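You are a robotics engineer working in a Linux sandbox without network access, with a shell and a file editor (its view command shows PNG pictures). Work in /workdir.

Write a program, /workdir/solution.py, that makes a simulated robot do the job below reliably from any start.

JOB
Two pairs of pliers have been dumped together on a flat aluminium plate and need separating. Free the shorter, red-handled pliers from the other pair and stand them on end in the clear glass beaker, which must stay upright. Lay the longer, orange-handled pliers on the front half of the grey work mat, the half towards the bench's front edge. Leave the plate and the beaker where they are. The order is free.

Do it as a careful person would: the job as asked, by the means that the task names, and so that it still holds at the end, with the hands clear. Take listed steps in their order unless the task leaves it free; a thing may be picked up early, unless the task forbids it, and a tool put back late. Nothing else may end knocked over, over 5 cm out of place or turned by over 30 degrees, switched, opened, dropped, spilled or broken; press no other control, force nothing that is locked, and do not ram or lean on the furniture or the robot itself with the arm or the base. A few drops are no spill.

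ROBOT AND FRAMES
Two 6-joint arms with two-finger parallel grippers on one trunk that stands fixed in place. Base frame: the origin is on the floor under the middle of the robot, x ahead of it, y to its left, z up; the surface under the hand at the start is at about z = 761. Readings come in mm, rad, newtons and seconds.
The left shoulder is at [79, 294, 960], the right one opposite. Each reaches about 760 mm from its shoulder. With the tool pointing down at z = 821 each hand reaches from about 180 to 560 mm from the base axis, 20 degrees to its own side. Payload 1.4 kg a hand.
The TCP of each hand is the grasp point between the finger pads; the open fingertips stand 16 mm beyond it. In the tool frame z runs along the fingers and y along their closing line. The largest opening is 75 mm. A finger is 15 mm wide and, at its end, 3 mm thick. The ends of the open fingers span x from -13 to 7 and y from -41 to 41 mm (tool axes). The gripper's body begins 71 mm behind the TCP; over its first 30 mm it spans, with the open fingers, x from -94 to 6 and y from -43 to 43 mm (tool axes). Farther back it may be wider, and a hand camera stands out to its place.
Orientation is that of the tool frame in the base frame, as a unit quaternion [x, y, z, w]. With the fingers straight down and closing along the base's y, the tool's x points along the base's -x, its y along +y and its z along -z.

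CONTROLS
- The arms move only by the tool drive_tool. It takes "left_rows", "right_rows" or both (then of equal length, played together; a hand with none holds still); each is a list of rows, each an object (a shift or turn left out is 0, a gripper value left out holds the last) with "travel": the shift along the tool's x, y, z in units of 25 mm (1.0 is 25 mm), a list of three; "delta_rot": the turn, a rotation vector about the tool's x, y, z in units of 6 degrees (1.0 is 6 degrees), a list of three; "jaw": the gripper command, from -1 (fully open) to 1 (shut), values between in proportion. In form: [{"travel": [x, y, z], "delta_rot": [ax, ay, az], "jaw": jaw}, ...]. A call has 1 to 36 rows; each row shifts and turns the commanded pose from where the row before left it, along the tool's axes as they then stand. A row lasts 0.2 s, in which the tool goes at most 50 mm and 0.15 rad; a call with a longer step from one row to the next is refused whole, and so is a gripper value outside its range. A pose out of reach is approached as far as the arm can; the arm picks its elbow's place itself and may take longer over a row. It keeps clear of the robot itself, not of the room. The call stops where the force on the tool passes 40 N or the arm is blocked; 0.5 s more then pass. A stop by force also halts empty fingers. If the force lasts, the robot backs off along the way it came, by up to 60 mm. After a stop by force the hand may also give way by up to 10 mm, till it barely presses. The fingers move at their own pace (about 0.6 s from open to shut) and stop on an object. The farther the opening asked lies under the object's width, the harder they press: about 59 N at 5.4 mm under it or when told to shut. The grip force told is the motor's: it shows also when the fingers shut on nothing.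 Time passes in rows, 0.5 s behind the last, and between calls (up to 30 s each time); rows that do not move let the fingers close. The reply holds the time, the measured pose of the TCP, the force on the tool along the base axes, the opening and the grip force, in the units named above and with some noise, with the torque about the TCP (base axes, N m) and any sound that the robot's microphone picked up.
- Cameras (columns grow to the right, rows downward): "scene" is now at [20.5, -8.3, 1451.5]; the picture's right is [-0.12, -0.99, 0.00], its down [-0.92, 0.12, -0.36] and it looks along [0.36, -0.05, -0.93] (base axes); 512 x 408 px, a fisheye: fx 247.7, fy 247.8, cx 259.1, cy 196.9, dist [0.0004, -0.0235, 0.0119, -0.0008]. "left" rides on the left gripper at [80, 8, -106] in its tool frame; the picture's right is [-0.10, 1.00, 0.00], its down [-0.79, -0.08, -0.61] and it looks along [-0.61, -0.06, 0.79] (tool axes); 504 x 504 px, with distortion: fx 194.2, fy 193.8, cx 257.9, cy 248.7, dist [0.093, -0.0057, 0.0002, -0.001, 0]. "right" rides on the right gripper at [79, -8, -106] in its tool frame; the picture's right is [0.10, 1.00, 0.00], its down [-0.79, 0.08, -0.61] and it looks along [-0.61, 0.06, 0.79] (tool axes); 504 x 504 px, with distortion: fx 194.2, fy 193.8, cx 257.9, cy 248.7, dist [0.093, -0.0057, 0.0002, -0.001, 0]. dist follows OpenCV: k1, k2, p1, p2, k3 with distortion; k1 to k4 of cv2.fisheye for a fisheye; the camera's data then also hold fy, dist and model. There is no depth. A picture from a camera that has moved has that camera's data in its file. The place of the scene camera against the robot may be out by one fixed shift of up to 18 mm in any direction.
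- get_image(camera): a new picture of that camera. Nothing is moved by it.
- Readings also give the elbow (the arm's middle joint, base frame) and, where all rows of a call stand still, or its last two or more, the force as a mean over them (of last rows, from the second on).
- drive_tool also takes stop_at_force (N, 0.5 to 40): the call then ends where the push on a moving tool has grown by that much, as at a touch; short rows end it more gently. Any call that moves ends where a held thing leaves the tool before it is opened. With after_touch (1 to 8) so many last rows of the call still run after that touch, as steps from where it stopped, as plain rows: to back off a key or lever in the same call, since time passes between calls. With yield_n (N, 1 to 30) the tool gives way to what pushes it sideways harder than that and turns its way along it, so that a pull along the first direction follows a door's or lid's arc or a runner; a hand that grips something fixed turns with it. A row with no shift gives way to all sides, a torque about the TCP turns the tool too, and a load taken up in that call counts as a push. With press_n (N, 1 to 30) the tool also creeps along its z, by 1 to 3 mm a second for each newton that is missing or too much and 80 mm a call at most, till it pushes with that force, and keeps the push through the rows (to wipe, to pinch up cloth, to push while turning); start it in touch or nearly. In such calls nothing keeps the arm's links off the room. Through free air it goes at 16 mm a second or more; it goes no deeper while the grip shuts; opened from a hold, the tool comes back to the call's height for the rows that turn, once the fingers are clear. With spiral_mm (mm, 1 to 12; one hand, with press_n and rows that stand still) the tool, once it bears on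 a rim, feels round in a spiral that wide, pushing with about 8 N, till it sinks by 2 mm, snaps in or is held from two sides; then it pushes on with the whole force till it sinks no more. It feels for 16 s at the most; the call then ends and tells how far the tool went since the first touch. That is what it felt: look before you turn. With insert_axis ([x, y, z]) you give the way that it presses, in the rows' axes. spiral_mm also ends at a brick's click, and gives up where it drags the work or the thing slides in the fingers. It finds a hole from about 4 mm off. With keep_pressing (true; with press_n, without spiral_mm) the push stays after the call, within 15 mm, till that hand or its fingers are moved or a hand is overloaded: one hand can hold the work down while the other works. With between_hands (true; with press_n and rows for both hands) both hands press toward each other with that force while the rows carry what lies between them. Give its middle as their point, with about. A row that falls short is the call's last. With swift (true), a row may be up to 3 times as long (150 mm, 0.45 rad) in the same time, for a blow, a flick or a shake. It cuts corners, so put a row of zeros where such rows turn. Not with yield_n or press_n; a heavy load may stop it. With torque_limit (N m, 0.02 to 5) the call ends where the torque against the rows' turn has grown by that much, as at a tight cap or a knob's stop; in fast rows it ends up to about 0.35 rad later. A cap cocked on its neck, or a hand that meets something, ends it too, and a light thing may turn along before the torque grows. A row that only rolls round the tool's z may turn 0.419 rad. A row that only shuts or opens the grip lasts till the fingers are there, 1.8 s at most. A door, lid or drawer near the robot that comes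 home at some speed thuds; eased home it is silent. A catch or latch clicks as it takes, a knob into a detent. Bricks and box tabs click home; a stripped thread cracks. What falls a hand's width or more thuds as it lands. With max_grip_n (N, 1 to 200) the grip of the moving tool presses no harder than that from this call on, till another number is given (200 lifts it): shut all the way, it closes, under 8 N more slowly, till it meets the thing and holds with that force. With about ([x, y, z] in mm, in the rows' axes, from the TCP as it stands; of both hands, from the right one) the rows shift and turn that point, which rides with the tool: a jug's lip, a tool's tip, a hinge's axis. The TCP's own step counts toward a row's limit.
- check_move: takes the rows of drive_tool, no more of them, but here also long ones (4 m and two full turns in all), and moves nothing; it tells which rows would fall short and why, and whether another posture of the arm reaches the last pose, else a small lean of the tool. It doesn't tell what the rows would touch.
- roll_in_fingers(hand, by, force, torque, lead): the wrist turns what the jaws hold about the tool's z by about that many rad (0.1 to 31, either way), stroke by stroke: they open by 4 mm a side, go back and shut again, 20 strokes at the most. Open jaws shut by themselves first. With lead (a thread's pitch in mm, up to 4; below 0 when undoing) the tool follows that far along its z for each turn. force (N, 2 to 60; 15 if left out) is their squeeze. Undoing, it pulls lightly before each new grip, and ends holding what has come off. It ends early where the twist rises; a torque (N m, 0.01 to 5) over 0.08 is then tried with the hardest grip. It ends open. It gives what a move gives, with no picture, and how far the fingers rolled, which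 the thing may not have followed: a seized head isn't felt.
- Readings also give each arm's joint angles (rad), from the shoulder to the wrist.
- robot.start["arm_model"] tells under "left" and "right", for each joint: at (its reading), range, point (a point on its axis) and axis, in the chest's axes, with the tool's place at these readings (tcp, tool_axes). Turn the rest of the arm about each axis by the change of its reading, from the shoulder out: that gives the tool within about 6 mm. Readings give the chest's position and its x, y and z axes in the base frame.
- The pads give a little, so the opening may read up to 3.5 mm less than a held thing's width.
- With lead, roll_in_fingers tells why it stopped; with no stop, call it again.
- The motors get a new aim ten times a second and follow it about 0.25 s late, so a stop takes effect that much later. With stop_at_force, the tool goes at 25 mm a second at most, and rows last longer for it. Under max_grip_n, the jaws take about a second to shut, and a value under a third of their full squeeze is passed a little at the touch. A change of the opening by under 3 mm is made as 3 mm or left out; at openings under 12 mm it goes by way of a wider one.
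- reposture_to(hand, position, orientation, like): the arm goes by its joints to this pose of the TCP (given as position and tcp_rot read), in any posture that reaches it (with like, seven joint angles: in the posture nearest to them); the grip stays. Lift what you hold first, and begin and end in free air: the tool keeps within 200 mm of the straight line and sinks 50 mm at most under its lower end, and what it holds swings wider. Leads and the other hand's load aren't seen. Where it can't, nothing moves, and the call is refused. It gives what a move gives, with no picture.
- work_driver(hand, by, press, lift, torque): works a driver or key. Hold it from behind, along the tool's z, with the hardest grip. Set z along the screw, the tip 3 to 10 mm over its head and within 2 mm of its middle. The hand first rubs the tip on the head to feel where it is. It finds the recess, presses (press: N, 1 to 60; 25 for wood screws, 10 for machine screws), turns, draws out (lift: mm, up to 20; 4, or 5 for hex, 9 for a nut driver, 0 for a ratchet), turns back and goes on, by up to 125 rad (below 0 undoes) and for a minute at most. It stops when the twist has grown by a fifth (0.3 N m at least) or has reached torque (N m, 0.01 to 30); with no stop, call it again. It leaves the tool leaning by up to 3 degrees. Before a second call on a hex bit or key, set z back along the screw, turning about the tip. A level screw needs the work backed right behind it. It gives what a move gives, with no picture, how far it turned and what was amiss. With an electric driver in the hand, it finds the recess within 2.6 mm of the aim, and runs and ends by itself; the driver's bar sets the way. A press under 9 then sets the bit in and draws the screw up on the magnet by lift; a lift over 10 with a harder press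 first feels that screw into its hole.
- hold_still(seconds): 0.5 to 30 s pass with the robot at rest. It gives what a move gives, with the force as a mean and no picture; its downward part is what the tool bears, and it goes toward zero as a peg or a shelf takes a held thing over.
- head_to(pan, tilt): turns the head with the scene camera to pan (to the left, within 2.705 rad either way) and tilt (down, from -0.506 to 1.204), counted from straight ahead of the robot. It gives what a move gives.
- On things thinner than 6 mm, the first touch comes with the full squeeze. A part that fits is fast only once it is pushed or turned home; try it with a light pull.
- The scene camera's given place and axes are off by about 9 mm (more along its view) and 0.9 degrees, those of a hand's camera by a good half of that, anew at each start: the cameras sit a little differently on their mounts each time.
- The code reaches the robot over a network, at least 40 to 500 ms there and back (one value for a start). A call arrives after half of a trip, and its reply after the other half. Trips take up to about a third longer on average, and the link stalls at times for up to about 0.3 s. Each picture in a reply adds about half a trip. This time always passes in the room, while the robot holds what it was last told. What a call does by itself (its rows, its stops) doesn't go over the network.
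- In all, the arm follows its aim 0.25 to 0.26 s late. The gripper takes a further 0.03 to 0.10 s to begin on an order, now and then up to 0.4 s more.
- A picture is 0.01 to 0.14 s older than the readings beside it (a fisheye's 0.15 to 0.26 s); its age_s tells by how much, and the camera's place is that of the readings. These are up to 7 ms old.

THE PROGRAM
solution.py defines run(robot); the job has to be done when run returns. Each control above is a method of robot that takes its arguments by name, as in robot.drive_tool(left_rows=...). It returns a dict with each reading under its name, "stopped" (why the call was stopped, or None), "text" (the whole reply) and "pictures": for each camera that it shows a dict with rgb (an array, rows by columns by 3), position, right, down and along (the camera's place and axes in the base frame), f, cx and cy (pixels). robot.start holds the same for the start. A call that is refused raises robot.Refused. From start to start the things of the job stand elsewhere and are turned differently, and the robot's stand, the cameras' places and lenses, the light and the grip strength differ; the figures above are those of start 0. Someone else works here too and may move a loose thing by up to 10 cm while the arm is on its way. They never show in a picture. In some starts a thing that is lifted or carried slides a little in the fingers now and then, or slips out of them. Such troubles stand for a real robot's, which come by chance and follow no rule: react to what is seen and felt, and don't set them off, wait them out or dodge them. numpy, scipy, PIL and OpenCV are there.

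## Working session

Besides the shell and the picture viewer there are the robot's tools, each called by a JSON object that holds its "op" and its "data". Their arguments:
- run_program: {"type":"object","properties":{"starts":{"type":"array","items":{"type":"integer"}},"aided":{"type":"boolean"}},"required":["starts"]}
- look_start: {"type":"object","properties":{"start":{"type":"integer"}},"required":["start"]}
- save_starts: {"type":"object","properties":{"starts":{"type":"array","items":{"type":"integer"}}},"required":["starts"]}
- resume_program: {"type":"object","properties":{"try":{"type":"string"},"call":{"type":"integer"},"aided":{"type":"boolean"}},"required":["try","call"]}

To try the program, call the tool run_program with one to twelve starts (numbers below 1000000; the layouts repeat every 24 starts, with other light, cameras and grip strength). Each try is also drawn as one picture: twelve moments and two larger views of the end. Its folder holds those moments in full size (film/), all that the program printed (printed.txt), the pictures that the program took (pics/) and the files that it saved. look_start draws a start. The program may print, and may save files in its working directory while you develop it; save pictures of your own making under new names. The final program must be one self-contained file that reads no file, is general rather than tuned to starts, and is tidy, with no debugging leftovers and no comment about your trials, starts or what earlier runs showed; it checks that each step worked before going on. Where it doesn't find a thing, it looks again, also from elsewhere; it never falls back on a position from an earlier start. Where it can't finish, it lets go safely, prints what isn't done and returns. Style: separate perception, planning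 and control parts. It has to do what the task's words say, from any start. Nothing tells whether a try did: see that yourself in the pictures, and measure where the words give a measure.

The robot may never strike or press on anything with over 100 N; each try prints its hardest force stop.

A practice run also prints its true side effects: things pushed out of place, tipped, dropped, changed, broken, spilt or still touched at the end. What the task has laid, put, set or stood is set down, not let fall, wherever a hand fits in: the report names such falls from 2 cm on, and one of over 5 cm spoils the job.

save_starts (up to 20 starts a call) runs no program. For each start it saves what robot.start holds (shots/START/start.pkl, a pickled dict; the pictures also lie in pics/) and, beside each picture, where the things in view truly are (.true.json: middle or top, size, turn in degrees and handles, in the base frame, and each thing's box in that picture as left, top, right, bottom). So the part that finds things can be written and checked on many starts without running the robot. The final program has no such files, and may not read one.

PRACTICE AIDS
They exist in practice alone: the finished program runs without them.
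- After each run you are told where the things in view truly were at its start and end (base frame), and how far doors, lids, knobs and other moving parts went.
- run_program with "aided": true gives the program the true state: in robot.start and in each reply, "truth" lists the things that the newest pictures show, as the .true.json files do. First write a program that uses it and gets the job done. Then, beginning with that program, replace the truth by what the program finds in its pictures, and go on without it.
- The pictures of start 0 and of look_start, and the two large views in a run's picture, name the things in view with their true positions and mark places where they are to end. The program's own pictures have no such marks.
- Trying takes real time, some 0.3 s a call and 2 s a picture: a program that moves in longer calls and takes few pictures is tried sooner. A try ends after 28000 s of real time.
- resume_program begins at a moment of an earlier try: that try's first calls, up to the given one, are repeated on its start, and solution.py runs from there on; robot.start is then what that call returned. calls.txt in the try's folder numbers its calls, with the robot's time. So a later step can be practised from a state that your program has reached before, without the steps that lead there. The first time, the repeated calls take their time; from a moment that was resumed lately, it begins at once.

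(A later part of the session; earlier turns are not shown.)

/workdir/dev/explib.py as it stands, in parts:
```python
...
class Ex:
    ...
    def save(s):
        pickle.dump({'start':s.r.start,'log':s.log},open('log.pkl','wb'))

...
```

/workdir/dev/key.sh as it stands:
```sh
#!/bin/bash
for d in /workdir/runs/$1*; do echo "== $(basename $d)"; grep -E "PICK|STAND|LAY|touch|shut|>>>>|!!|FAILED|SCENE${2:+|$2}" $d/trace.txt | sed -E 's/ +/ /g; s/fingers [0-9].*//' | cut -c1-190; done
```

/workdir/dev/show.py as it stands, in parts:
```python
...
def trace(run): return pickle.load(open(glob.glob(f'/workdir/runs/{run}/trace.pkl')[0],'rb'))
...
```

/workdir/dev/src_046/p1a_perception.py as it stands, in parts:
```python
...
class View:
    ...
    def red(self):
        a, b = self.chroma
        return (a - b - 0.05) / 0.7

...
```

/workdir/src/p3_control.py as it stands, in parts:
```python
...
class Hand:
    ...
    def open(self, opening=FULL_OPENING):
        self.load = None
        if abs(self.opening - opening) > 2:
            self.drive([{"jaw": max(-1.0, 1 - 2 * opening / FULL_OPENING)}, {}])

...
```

{"op": "run_program", "data": {"starts": [109,95,102]}}

```text
start 109: the program ran to its end; ended at 426 s after 303 calls; force stops 0; side effects: none; picture: runs/053_start109/film.png
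truly, at the start (base frame, mm): pliers middle [370.0, 85.0, 789.0], turned -91.0 degrees; beaker top [358.0, -253.0, 765.0], turned 32.0 degrees; water pump pliers middle [370.0, 79.0, 777.0], turned -90.0 degrees; grey work mat top [580.0, 215.0, 762.0], turned -90.0 degrees; lab beaker middle [356.0, -254.0, 808.0], turned 32.0 degrees; nail brush middle [510.0, -135.0, 778.0], turned -85.0 degrees; aluminium cooling plate middle [370.0, 80.0, 765.0], turned -90.0 degrees; solder spool middle [541.0, -246.0, 782.0], turned -60.0 degrees; big fan flashlight button middle [540.0, 238.0, 910.0], slid to -0.0 (shut 0.0, open 1.0); big fan flashlight middle [573.0, 228.0, 882.0], turned 73.0 degrees; cotton swab middle [592.0, -144.0, 763.0], turned 4.0 degrees; cotton swab middle [596.0, -122.0, 763.0], turned -3.0 degrees; soldering iron middle [644.0, -330.0, 807.0], turned 0.0 degrees; led board middle [600.0, -35.0, 764.0], turned -90.0 degrees; led board middle [640.0, -220.0, 762.0], turned -10.0 degrees; fine tweezers arm middle [634.0, -54.0, 765.0], turned to -0.0 degrees (shut 0.0, open 2.0)
truly, at the end (base frame, mm): pliers middle [369.0, -244.0, 850.0], turned -132.0 degrees; beaker top [358.0, -253.0, 765.0], turned 32.0 degrees; water pump pliers middle [373.0, 79.0, 777.0], turned -92.0 degrees; grey work mat top [580.0, 215.0, 762.0], turned -90.0 degrees; lab beaker middle [356.0, -254.0, 808.0], turned 32.0 degrees; big fan flashlight middle [573.0, 228.0, 882.0], turned 73.0 degrees; battery pack middle [570.0, 475.0, 816.0], turned 60.0 degrees; battery cell middle [532.0, 556.0, 799.0], turned -90.0 degrees; soldering iron cord middle [543.0, -450.0, 767.0]; alcohol bottle cap middle [525.0, -685.0, 894.0], turned -80.0 degrees; cell rack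 middle [515.0, 590.0, 776.0], turned -90.0 degrees; solder spool middle [541.0, -246.0, 782.0], turned -60.0 degrees; battery cell middle [532.0, 624.0, 799.0], turned -20.0 degrees; aluminium cooling plate middle [370.0, 80.0, 765.0], turned -90.0 degrees; alcohol bottle middle [525.0, -685.0, 830.0], turned -80.0 degrees; soldering iron middle [644.0, -330.0, 807.0], turned 0.0 degrees
truly, parts that move: big fan flashlight button slides from 0 (shut) to 1 (open) mm: -0 at the start, -0 to -0 on the way, -0 at the end; fine tweezers arm turns from 0 (shut) to 2 (open) degrees: -0 at the start, -0 to -0 on the way, -0 at the end; big fan flashlight cooling fan turns from 0 (shut) to 360 (open) degrees: -0 at the start, -0 to -0 on the way, -0 at the end; charger lid turns from 0 (shut) to 105 (open) degrees: -0 at the start, -0 to -0 on the way, -0 at the end; charger go key slides from 0 (shut) to 2 (open) mm: -0 at the start, -0 to -0 on the way, -0 at the end
33 Setback: the red pliers have slipped out of the fingers.
154 Setback: the red pliers have slipped out of the fingers.
211 Setback: the red pliers have come loose in the fingers.
298 Setback: the red pliers have come loose in the fingers.
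426 Not done: the orange pliers do not lie on the mat's front half.
T 426

start 95: the program ran to its end; ended at 1578 s after 1272 calls; force stops 0; side effects: none; picture: runs/053_start95/film.png
truly, at the start (base frame, mm): pliers middle [420.0, 35.0, 789.0], turned -91.0 degrees; water pump pliers middle [420.0, 29.0, 777.0], turned -90.0 degrees; grey work mat top [630.0, 165.0, 762.0], turned -90.0 degrees; lab beaker middle [396.0, -164.0, 808.0], turned -118.0 degrees; aluminium cooling plate middle [420.0, 30.0, 765.0], turned -90.0 degrees; nail brush middle [560.0, -185.0, 778.0], turned -85.0 degrees; cotton swab middle [595.0, -95.0, 764.0], turned -10.0 degrees; battery cell middle [582.0, 506.0, 799.0], turned -90.0 degrees; solder spool middle [591.0, -296.0, 782.0], turned -60.0 degrees; cell rack middle [565.0, 540.0, 776.0], turned -90.0 degrees; battery cell middle [582.0, 574.0, 799.0], turned -20.0 degrees; cotton swab middle [646.0, -172.0, 763.0], turned -3.0 degrees; led board middle [650.0, -85.0, 764.0], turned -90.0 degrees; cotton swab middle [642.0, -194.0, 763.0], turned 4.0 degrees; battery pack middle [620.0, 425.0, 816.0], turned 60.0 degrees; big fan flashlight cooling fan middle [587.0, 189.0, 940.0], turned to -0.0 degrees (shut 0.0, open 360.0)
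truly, at the end (base frame, mm): pliers middle [439.0, 264.0, 769.0], turned 90.0 degrees; beaker top [392.0, -165.0, 765.0], turned -111.0 degrees; water pump pliers middle [354.0, 266.0, 769.0], turned 77.0 degrees; grey work mat top [630.0, 165.0, 762.0], turned -90.0 degrees; lab beaker middle [393.0, -163.0, 808.0], turned -111.0 degrees; battery cell middle [582.0, 506.0, 799.0], turned -90.0 degrees; cell rack middle [565.0, 540.0, 776.0], turned -90.0 degrees; battery pack middle [620.0, 425.0, 816.0], turned 60.0 degrees; solder spool middle [591.0, -296.0, 782.0], turned -60.0 degrees; battery cell middle [582.0, 574.0, 799.0], turned -20.0 degrees; soldering iron cord middle [593.0, -500.0, 767.0]; big fan flashlight middle [623.0, 178.0, 882.0], turned 73.0 degrees
truly, parts that move: big fan flashlight cooling fan turns from 0 (shut) to 360 (open) degrees: -0 at the start, -0 to -0 on the way, -0 at the end; big fan flashlight button slides from 0 (shut) to 1 (open) mm: -0 at the start, -0 to -0 on the way, -0 at the end; fine tweezers arm turns from 0 (shut) to 2 (open) degrees: -0 at the start, -0 to -0 on the way, -0 at the end; charger lid turns from 0 (shut) to 105 (open) degrees: -0 at the start, -0 to -0 on the way, -0 at the end; charger go key slides from 0 (shut) to 2 (open) mm: -0 at the start, -0 to -0 on the way, -0 at the end
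55 Setback: the pliers are not to be seen in the fingers.
98 Setback: the pliers are held up above the surface.
102 Setback: the red pliers have slipped out of the fingers.
207 Setback: the pliers are held up above the surface.
306 Setback: the red pliers have come loose in the fingers.
384 Setback: the red pliers have come loose in the fingers.
455 Setback: the fingers do not get round the red pliers.
501 Setback: the fingers do not get round the red pliers.
1578 Not done: the red pliers do not stand in the beaker.
1578 Not done: the orange pliers do not lie on the mat's front half.
T 1578

start 102: the program ran to its end; ended at 308 s after 186 calls; force stops 0; side effects: none; picture: runs/053_start102/film.png
truly, at the start (base frame, mm): pliers middle [370.0, 85.0, 789.0], turned -91.0 degrees; beaker top [293.0, -127.0, 765.0], turned -137.0 degrees; water pump pliers middle [370.0, 79.0, 777.0], turned -90.0 degrees; grey work mat top [580.0, 215.0, 762.0], turned -90.0 degrees; lab beaker middle [294.0, -126.0, 808.0], turned -137.0 degrees; aluminium cooling plate middle [370.0, 80.0, 765.0], turned -90.0 degrees; big fan flashlight middle [573.0, 228.0, 882.0], turned 73.0 degrees; nail brush middle [510.0, -135.0, 778.0], turned -85.0 degrees; big fan flashlight tail cap middle [574.0, 228.0, 772.0], turned 73.0 degrees; cotton swab middle [545.0, -45.0, 764.0], turned -10.0 degrees; led board middle [600.0, -35.0, 764.0], turned -90.0 degrees; solder spool middle [541.0, -246.0, 782.0], turned -60.0 degrees; cotton swab middle [596.0, -122.0, 763.0], turned -3.0 degrees; cotton swab middle [592.0, -144.0, 763.0], turned 4.0 degrees; fine tweezers arm middle [634.0, -54.0, 765.0], turned to -0.0 degrees (shut 0.0, open 2.0); fine tweezers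 middle [643.0, -49.0, 763.0], turned 28.0 degrees
truly, at the end (base frame, mm): pliers middle [308.0, -128.0, 851.0], turned -150.0 degrees; beaker top [293.0, -127.0, 765.0], turned -137.0 degrees; water pump pliers middle [372.0, 79.0, 777.0], turned -92.0 degrees; grey work mat top [580.0, 215.0, 762.0], turned -90.0 degrees; lab beaker middle [294.0, -126.0, 808.0], turned -137.0 degrees; big fan flashlight middle [573.0, 228.0, 882.0], turned 73.0 degrees; battery pack middle [570.0, 475.0, 816.0], turned 60.0 degrees; battery cell middle [532.0, 556.0, 799.0], turned -90.0 degrees; soldering iron cord middle [543.0, -450.0, 767.0]; alcohol bottle cap middle [525.0, -685.0, 894.0], turned -80.0 degrees; cell rack middle [515.0, 590.0, 776.0], turned -90.0 degrees; solder spool middle [541.0, -246.0, 782.0], turned -60.0 degrees; battery cell middle [532.0, 624.0, 799.0], turned -20.0 degrees; alcohol bottle middle [525.0, -685.0, 830.0], turned -80.0 degrees; aluminium cooling plate middle [370.0, 80.0, 765.0], turned -90.0 degrees; soldering iron middle [644.0, -330.0, 807.0], turned 0.0 degrees
truly, parts that move: fine tweezers arm turns from 0 (shut) to 2 (open) degrees: -0 at the start, -0 to -0 on the way, -0 at the end; big fan flashlight button slides from 0 (shut) to 1 (open) mm: -0 at the start, -0 to -0 on the way, -0 at the end; big fan flashlight cooling fan turns from 0 (shut) to 360 (open) degrees: -0 at the start, -0 to -0 on the way, -0 at the end; charger lid turns from 0 (shut) to 105 (open) degrees: -0 at the start, -0 to -0 on the way, -0 at the end
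60 Setback: the red pliers have come loose in the fingers.
160 Setback: the red pliers have come loose in the fingers.
307 Not done: the orange pliers do not lie on the mat's front half.
T 307
```

```bash
cd /workdir; sed -E 's/ +/ /g' runs/053_start95/trace.txt | grep -E "SCENE|PICK.*\(|behind|shut|held|>>>>|touch|STAND|LAY" | sed -E "s/SCENE.*stands False/S/; s/fingers [0-9].*//; s/array//g" | cut -c1-150 | head -24
```

```text
 8.1 #3 S {'orange': [410, 87, 776, -90, 0, 82], 'red': [419, 88, 786, -91, 1, 94]}
 8.1 PICK red ['handles', 'finish'] ('0.64', 'left', 12, 1, 25, -4.5, 75)
 17.1 PICK red ['handles', 'finish'] ('0.81', 'left', 12, 1, 25, -5.5, 75)
 39.3 shut 55.8 
 43.2 #8 held 54/65 change [-0. -1.1 0.1] [0.4 0.3 0.2] grip at [5.8 1.1 9. ] splay 0.4
 43.2 #8 behind False 2/10
 43.2 STAND 1.04 -98 dip 25
 55.1 #9 held FAILED 0/80 change [38. -4. 0.] [0. 0. 0.] grip at [-32.2 5.1 9. ] splay 0.4
 55.1 >>>> Setback: the pliers are not to be seen in the fingers.
 67.0 #10 S {'orange': [265, -120, 771, 51, 4, 57], 'red': [283, -91, 782, 51, 4, 94]}
 67.0 LAY 1.02 (([396.5, 311.5, 769. ]), ([60., 0., 0.]))
 83.5 #11 held FAILED 0/80 change [38. -4. 0.] [0. 0. 0.] grip at [-32.2 5.1 9. ] splay 0.4
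 85.4 #12 held FAILED 0/79 change [40. -4. -0.] [-0. 0. 0.] grip at [-34.2 5.1 9. ] splay 0.4
 91.4 #13 held FAILED 0/79 change [40. -4. 0.] [ 0. 0. -0.] grip at [-34.2 5.1 9. ] splay 0.4
 97.9 touch True F 4.9 lowest z 786.4 ypr [60.7 -2.5 -0.4] lag [10.2 18.2 17. ]
 97.9 #14 held FAILED 0/79 change [40. -4. 0.] [ 0. 0. -0.] grip at [-34.2 5.1 9. ] splay 0.4
 97.9 >>>> Setback: the pliers are held up above the surface.
101.8 !! drive_tool stopped in row 3 (left hand): the held thing left the tool; the commanded pose is now the measured one | []
101.8 >>>> Setback: the red pliers have slipped out of the fingers.
117.2 #15 S {'orange': [315, 260, 769, 54, 0, 94], 'red': [287, -93, 770, 51, 4, 94]}
117.2 PICK red ['handles', 'put_aside'] ('0.47', 'left', 30, -1, 30, 0.0, 74)
117.2 PICK red ['joint', 'put_aside'] ('0.60', 'right', 82, -1, 1, -0.0, 57)
117.2 PICK red ['head', 'put_aside'] ('0.90', 'right', 96, -1, 1, -0.0, 57)
133.5 PICK red ['handles', 'put_aside'] ('0.37', 'left', 30, 1, -10, 0.0, 74)
```

```bash
cd /workdir && sed -E 's/ +/ /g' runs/053_start95/trace.txt | grep -E "SCENE|PICK.*\(|>>>>|STAND|LAY" | sed -E "s/SCENE.*stands False/S/; s/array//g" | awk '$1>380 && $1<760' | cut -c1-120 | head -44
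```

```text
383.5 >>>> Setback: the red pliers have come loose in the fingers.
386.4 LAY 1.02 (([416., 285., 769.]), ([90., 0., 0.]))
420.1 #55 S {'orange': [312, 250, 769, 67, 10, 94], 'red': [418, 245, 769, 88, 0, 94]}
420.1 PICK red ['handles', 'finish'] ('1.02', 'left', 12, 1, 25, 0.0, 74)
434.3 PICK red ['handles', 'finish'] ('1.02', 'left', 12, 1, 25, 0.0, 74)
455.1 >>>> Setback: the fingers do not get round the red pliers.
469.8 #60 S {'orange': [312, 250, 769, 67, 10, 94], 'red': [418, 245, 769, 88, 0, 94]}
469.8 PICK red ['handles', 'finish'] ('0.40', 'left', 12, 1, 25, 0.0, 74)
483.2 PICK red ['handles', 'finish'] ('0.40', 'left', 12, 1, 25, 0.0, 73)
500.6 >>>> Setback: the fingers do not get round the red pliers.
514.1 #65 S {'orange': [312, 250, 769, 67, 10, 94], 'red': [418, 244, 769, 88, 0, 94]}
514.1 PICK red ['handles', 'finish'] ('0.16', 'left', 12, 1, 25, 0.0, 74)
514.1 PICK red ['handles', 'put_aside'] ('0.49', 'left', 12, -1, 25, 0.0, 73)
514.1 PICK red ['joint', 'put_aside'] ('0.60', 'left', 82, -1, 11, 0.1, 45)
514.1 PICK red ['head', 'put_aside'] ('0.90', 'left', 96, -1, 11, 0.1, 38)
524.9 PICK red ['handles', 'finish'] ('0.16', 'left', 12, 1, 25, 0.0, 74)
524.9 PICK red ['handles', 'put_aside'] ('0.49', 'left', 12, -1, 25, 0.0, 72)
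524.9 PICK red ['joint', 'put_aside'] ('0.60', 'left', 82, -1, 20, -0.0, 40)
524.9 PICK red ['head', 'put_aside'] ('0.90', 'left', 96, -1, 12, -0.0, 37)
547.5 LAY 1.02 (([416., 285., 769.]), ([90., 0., 0.]))
573.4 #75 S {'orange': [312, 249, 769, 67, 10, 94], 'red': [420, 246, 769, 88, 0, 94]}
573.4 PICK red ['handles', 'finish'] ('0.16', 'left', 12, 1, 25, 0.0, 74)
573.4 PICK red ['handles', 'put_aside'] ('0.49', 'left', 12, -1, 25, 0.0, 75)
573.4 PICK red ['joint', 'put_aside'] ('0.60', 'left', 82, -1, 11, 0.1, 46)
573.4 PICK red ['head', 'put_aside'] ('0.90', 'left', 96, -1, -1, 0.1, 44)
583.8 PICK red ['handles', 'finish'] ('0.16', 'left', 12, 1, 25, 0.0, 75)
583.8 PICK red ['handles', 'put_aside'] ('0.49', 'left', 12, -1, 25, 0.0, 75)
583.8 PICK red ['joint', 'put_aside'] ('0.60', 'left', 82, -1, 20, -0.0, 41)
583.8 PICK red ['head', 'put_aside'] ('0.90', 'left', 96, -1, 12, -0.0, 40)
609.3 LAY 1.02 (([416., 289., 769.]), ([90., 0., 0.]))
637.2 #85 S {'orange': [312, 250, 769, 67, 10, 94], 'red': [418, 250, 769, 89, 0, 94]}
637.2 PICK red ['handles', 'finish'] ('0.16', 'left', 12, 1, 25, 0.0, 74)
637.2 PICK red ['handles', 'put_aside'] ('0.49', 'left', 12, -1, 25, 0.0, 73)
637.2 PICK red ['joint', 'put_aside'] ('0.60', 'left', 82, -1, 11, 0.1, 41)
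637.2 PICK red ['head', 'put_aside'] ('0.90', 'left', 96, -1, -1, 0.1, 39)
647.8 PICK red ['handles', 'finish'] ('0.16', 'left', 12, 1, 25, 0.0, 75)
647.8 PICK red ['handles', 'put_aside'] ('0.49', 'left', 12, -1, 25, 0.0, 71)
647.8 PICK red ['joint', 'put_aside'] ('0.60', 'left', 82, -1, 20, -0.0, 36)
647.8 PICK red ['head', 'put_aside'] ('0.90', 'left', 96, -1, 0, -0.0, 37)
673.5 LAY 1.02 (([416., 281., 769.]), ([90., 0., 0.]))
699.3 #95 S {'orange': [312, 250, 769, 67, 10, 94], 'red': [415, 241, 769, 88, 0, 94]}
699.3 PICK red ['handles', 'finish'] ('0.16', 'left', 12, 1, 25, 0.0, 74)
699.3 PICK red ['handles', 'put_aside'] ('0.49', 'left', 12, -1, 25, 0.0, 70)
699.3 PICK red ['joint', 'put_aside'] ('0.60', 'left', 82, -1, 18, 0.1, 37)
```

```bash
cd /workdir
sed -E 's/ +/ /g' runs/053_start95/trace.txt | awk '($1>28 && $1<44) || ($1>444 && $1<456)' | grep -v PICK | cut -c1-150; cat dev/show2.py | head -30
```

```text
 32.1 move to [407.9 80.5 806.7] left [ 0.3 -1.3 0.4] 0.4deg lag [-0.9 -1. 2.7]
 32.1 #7 tie d [1.1 1.6 0.1] offset [-12.4 19.5 7.5] twist [0.9 1.5 0.4]
 32.1 #7 near 93/94 [415.1 87.5 790.2] [-91.5 -3.4 7.7] splay -0.0
 37.0 move to [407.9 80.8 801.9] left [-0.4 1.5 -3.1] 0.3deg lag [-1.5 2. -5.2]
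 39.3 shut 55.8 fingers 4 [0.9 7.9 0.3]
 43.2 #8 held 54/65 change [-0. -1.1 0.1] [0.4 0.3 0.2] grip at [5.8 1.1 9. ] splay 0.4
 43.2 #8 behind False 2/10
 43.2 #8 ground 117/135
 43.2 #8 tie d [ 0.2 -0.7 -1.4] offset [-12.2 18.8 6.1] twist [0.5 1. 0. ]
 43.2 STAND 1.04 -98 dip 25
445.5 move to [413. 253.7 803.4] left [-2.8 0.8 -2.6] 0.7deg lag [-2.3 0.1 -2.9]
445.5 #58 plate FAILED 6/14
445.5 #58 ground 26/33
445.5 #58 tie d [-4.7 1.7 -2.1] offset [-21.4 21.7 8.8] twist [-3.4 -2.2 -1. ]
445.5 #58 near 84/94 [409.5 246.3 771.6] [88.9 -0.1 -0.1] splay 0.6
448.6 move to [409.7 253.7 791.7] left [ 0.7 -0.1 0.3] 0.2deg lag [ 2.3 -0.5 4.5]
448.6 #59 plate FAILED 4/14
448.6 #59 ground 22/32
448.6 #59 tie d [-2. -6.8 4.4] offset [-23.3 15. 13.2] twist [-4.4 -4.3 -0.4]
448.6 #59 near 80/94 [406.3 238.4 769.8] [87.7 -0.2 -0.1] splay 1.1
453.4 move to [406.5 245.9 785.9] left [1.8 1.2 9.3] 1.2deg lag [11.6 3.9 22.3]
455.1 touch True F 3.8 tips z 775.8 lag [11.5 4. 20.6]
455.1 >>>> Setback: the fingers do not get round the red pliers.
455.1 move to [408.4 247.1 795.2] left [-0.1 0.1 0.3] 0.2deg lag [11.5 4. 20.6]
455.1 move to [406.6 245.2 795.5] left [ 1.7 2. -0.1] 3.2deg lag [11.5 4. 20.6]
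# show2.py cols zoom box run:n,n run:n,n ...
from show import *
a=sys.argv; box=tuple(map(int,a[3].split(','))) if a[3]!='-' else None; ims=[]
for x in a[4:]:
    r,ns=x.split(':'); L=trace(r.replace('_','_start'))['log']
    ims+=[overlay(L,int(n),float(a[2]),box) for n in ns.split(',')]
sheet(ims,int(a[1]))
```

```bash
cd /workdir && python - <<'EOF'
import pickle
from PIL import Image, ImageDraw
log=pickle.load(open('runs/053_start95/trace.pkl','rb'))['log']
pics={e['n']:e['pic'] for e in log if 'pic' in e}
M=Image.new('RGB',(4*340,360))
for i,n in enumerate((7,8,9,59)):
    im=Image.fromarray(pics[n]['rgb']).crop((90,0,450,380)).resize((340,360)); ImageDraw.Draw(im).text((4,4),str(n),fill='blue'); M.paste(im,(i*340,0))
M.save('dev/a.png')
EOF
```

```text
(no output)
```

View /workdir/dev/a.png

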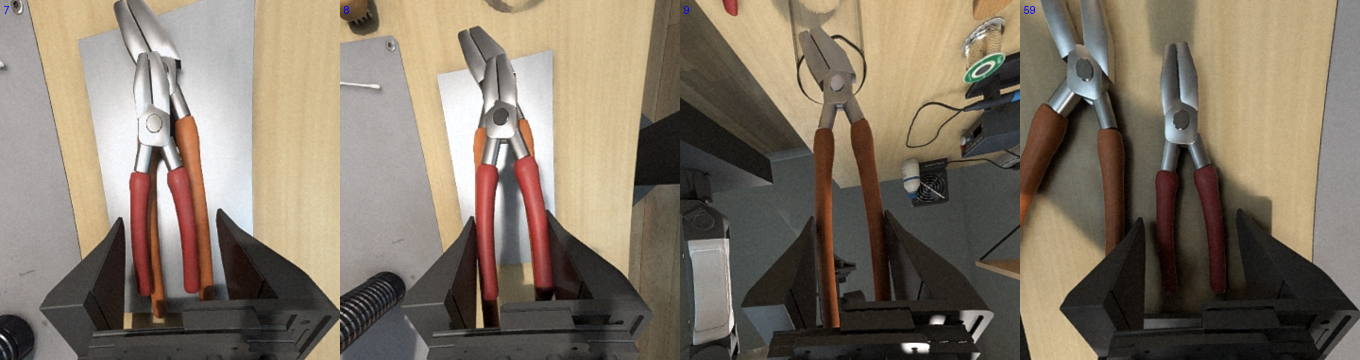

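```bash
cd /workdir && wc -l src/*.py && cat src/build.sh
```

```text
  103 src/p0_base.py
  379 src/p1a_perception.py
  175 src/p1b_survey.py
  105 src/p1c_hand.py
  507 src/p2_planning.py
  578 src/p3_control.py
 1847 total
#!/bin/bash
# build.sh [dev]: joins the parts into solution.py; "dev" appends the development trace
cd /workdir
cat src/p*.py > solution.py
[ "$1" = dev ] && cat dev/dbg.py >> solution.py
python -m py_compile solution.py && wc -l solution.py
```

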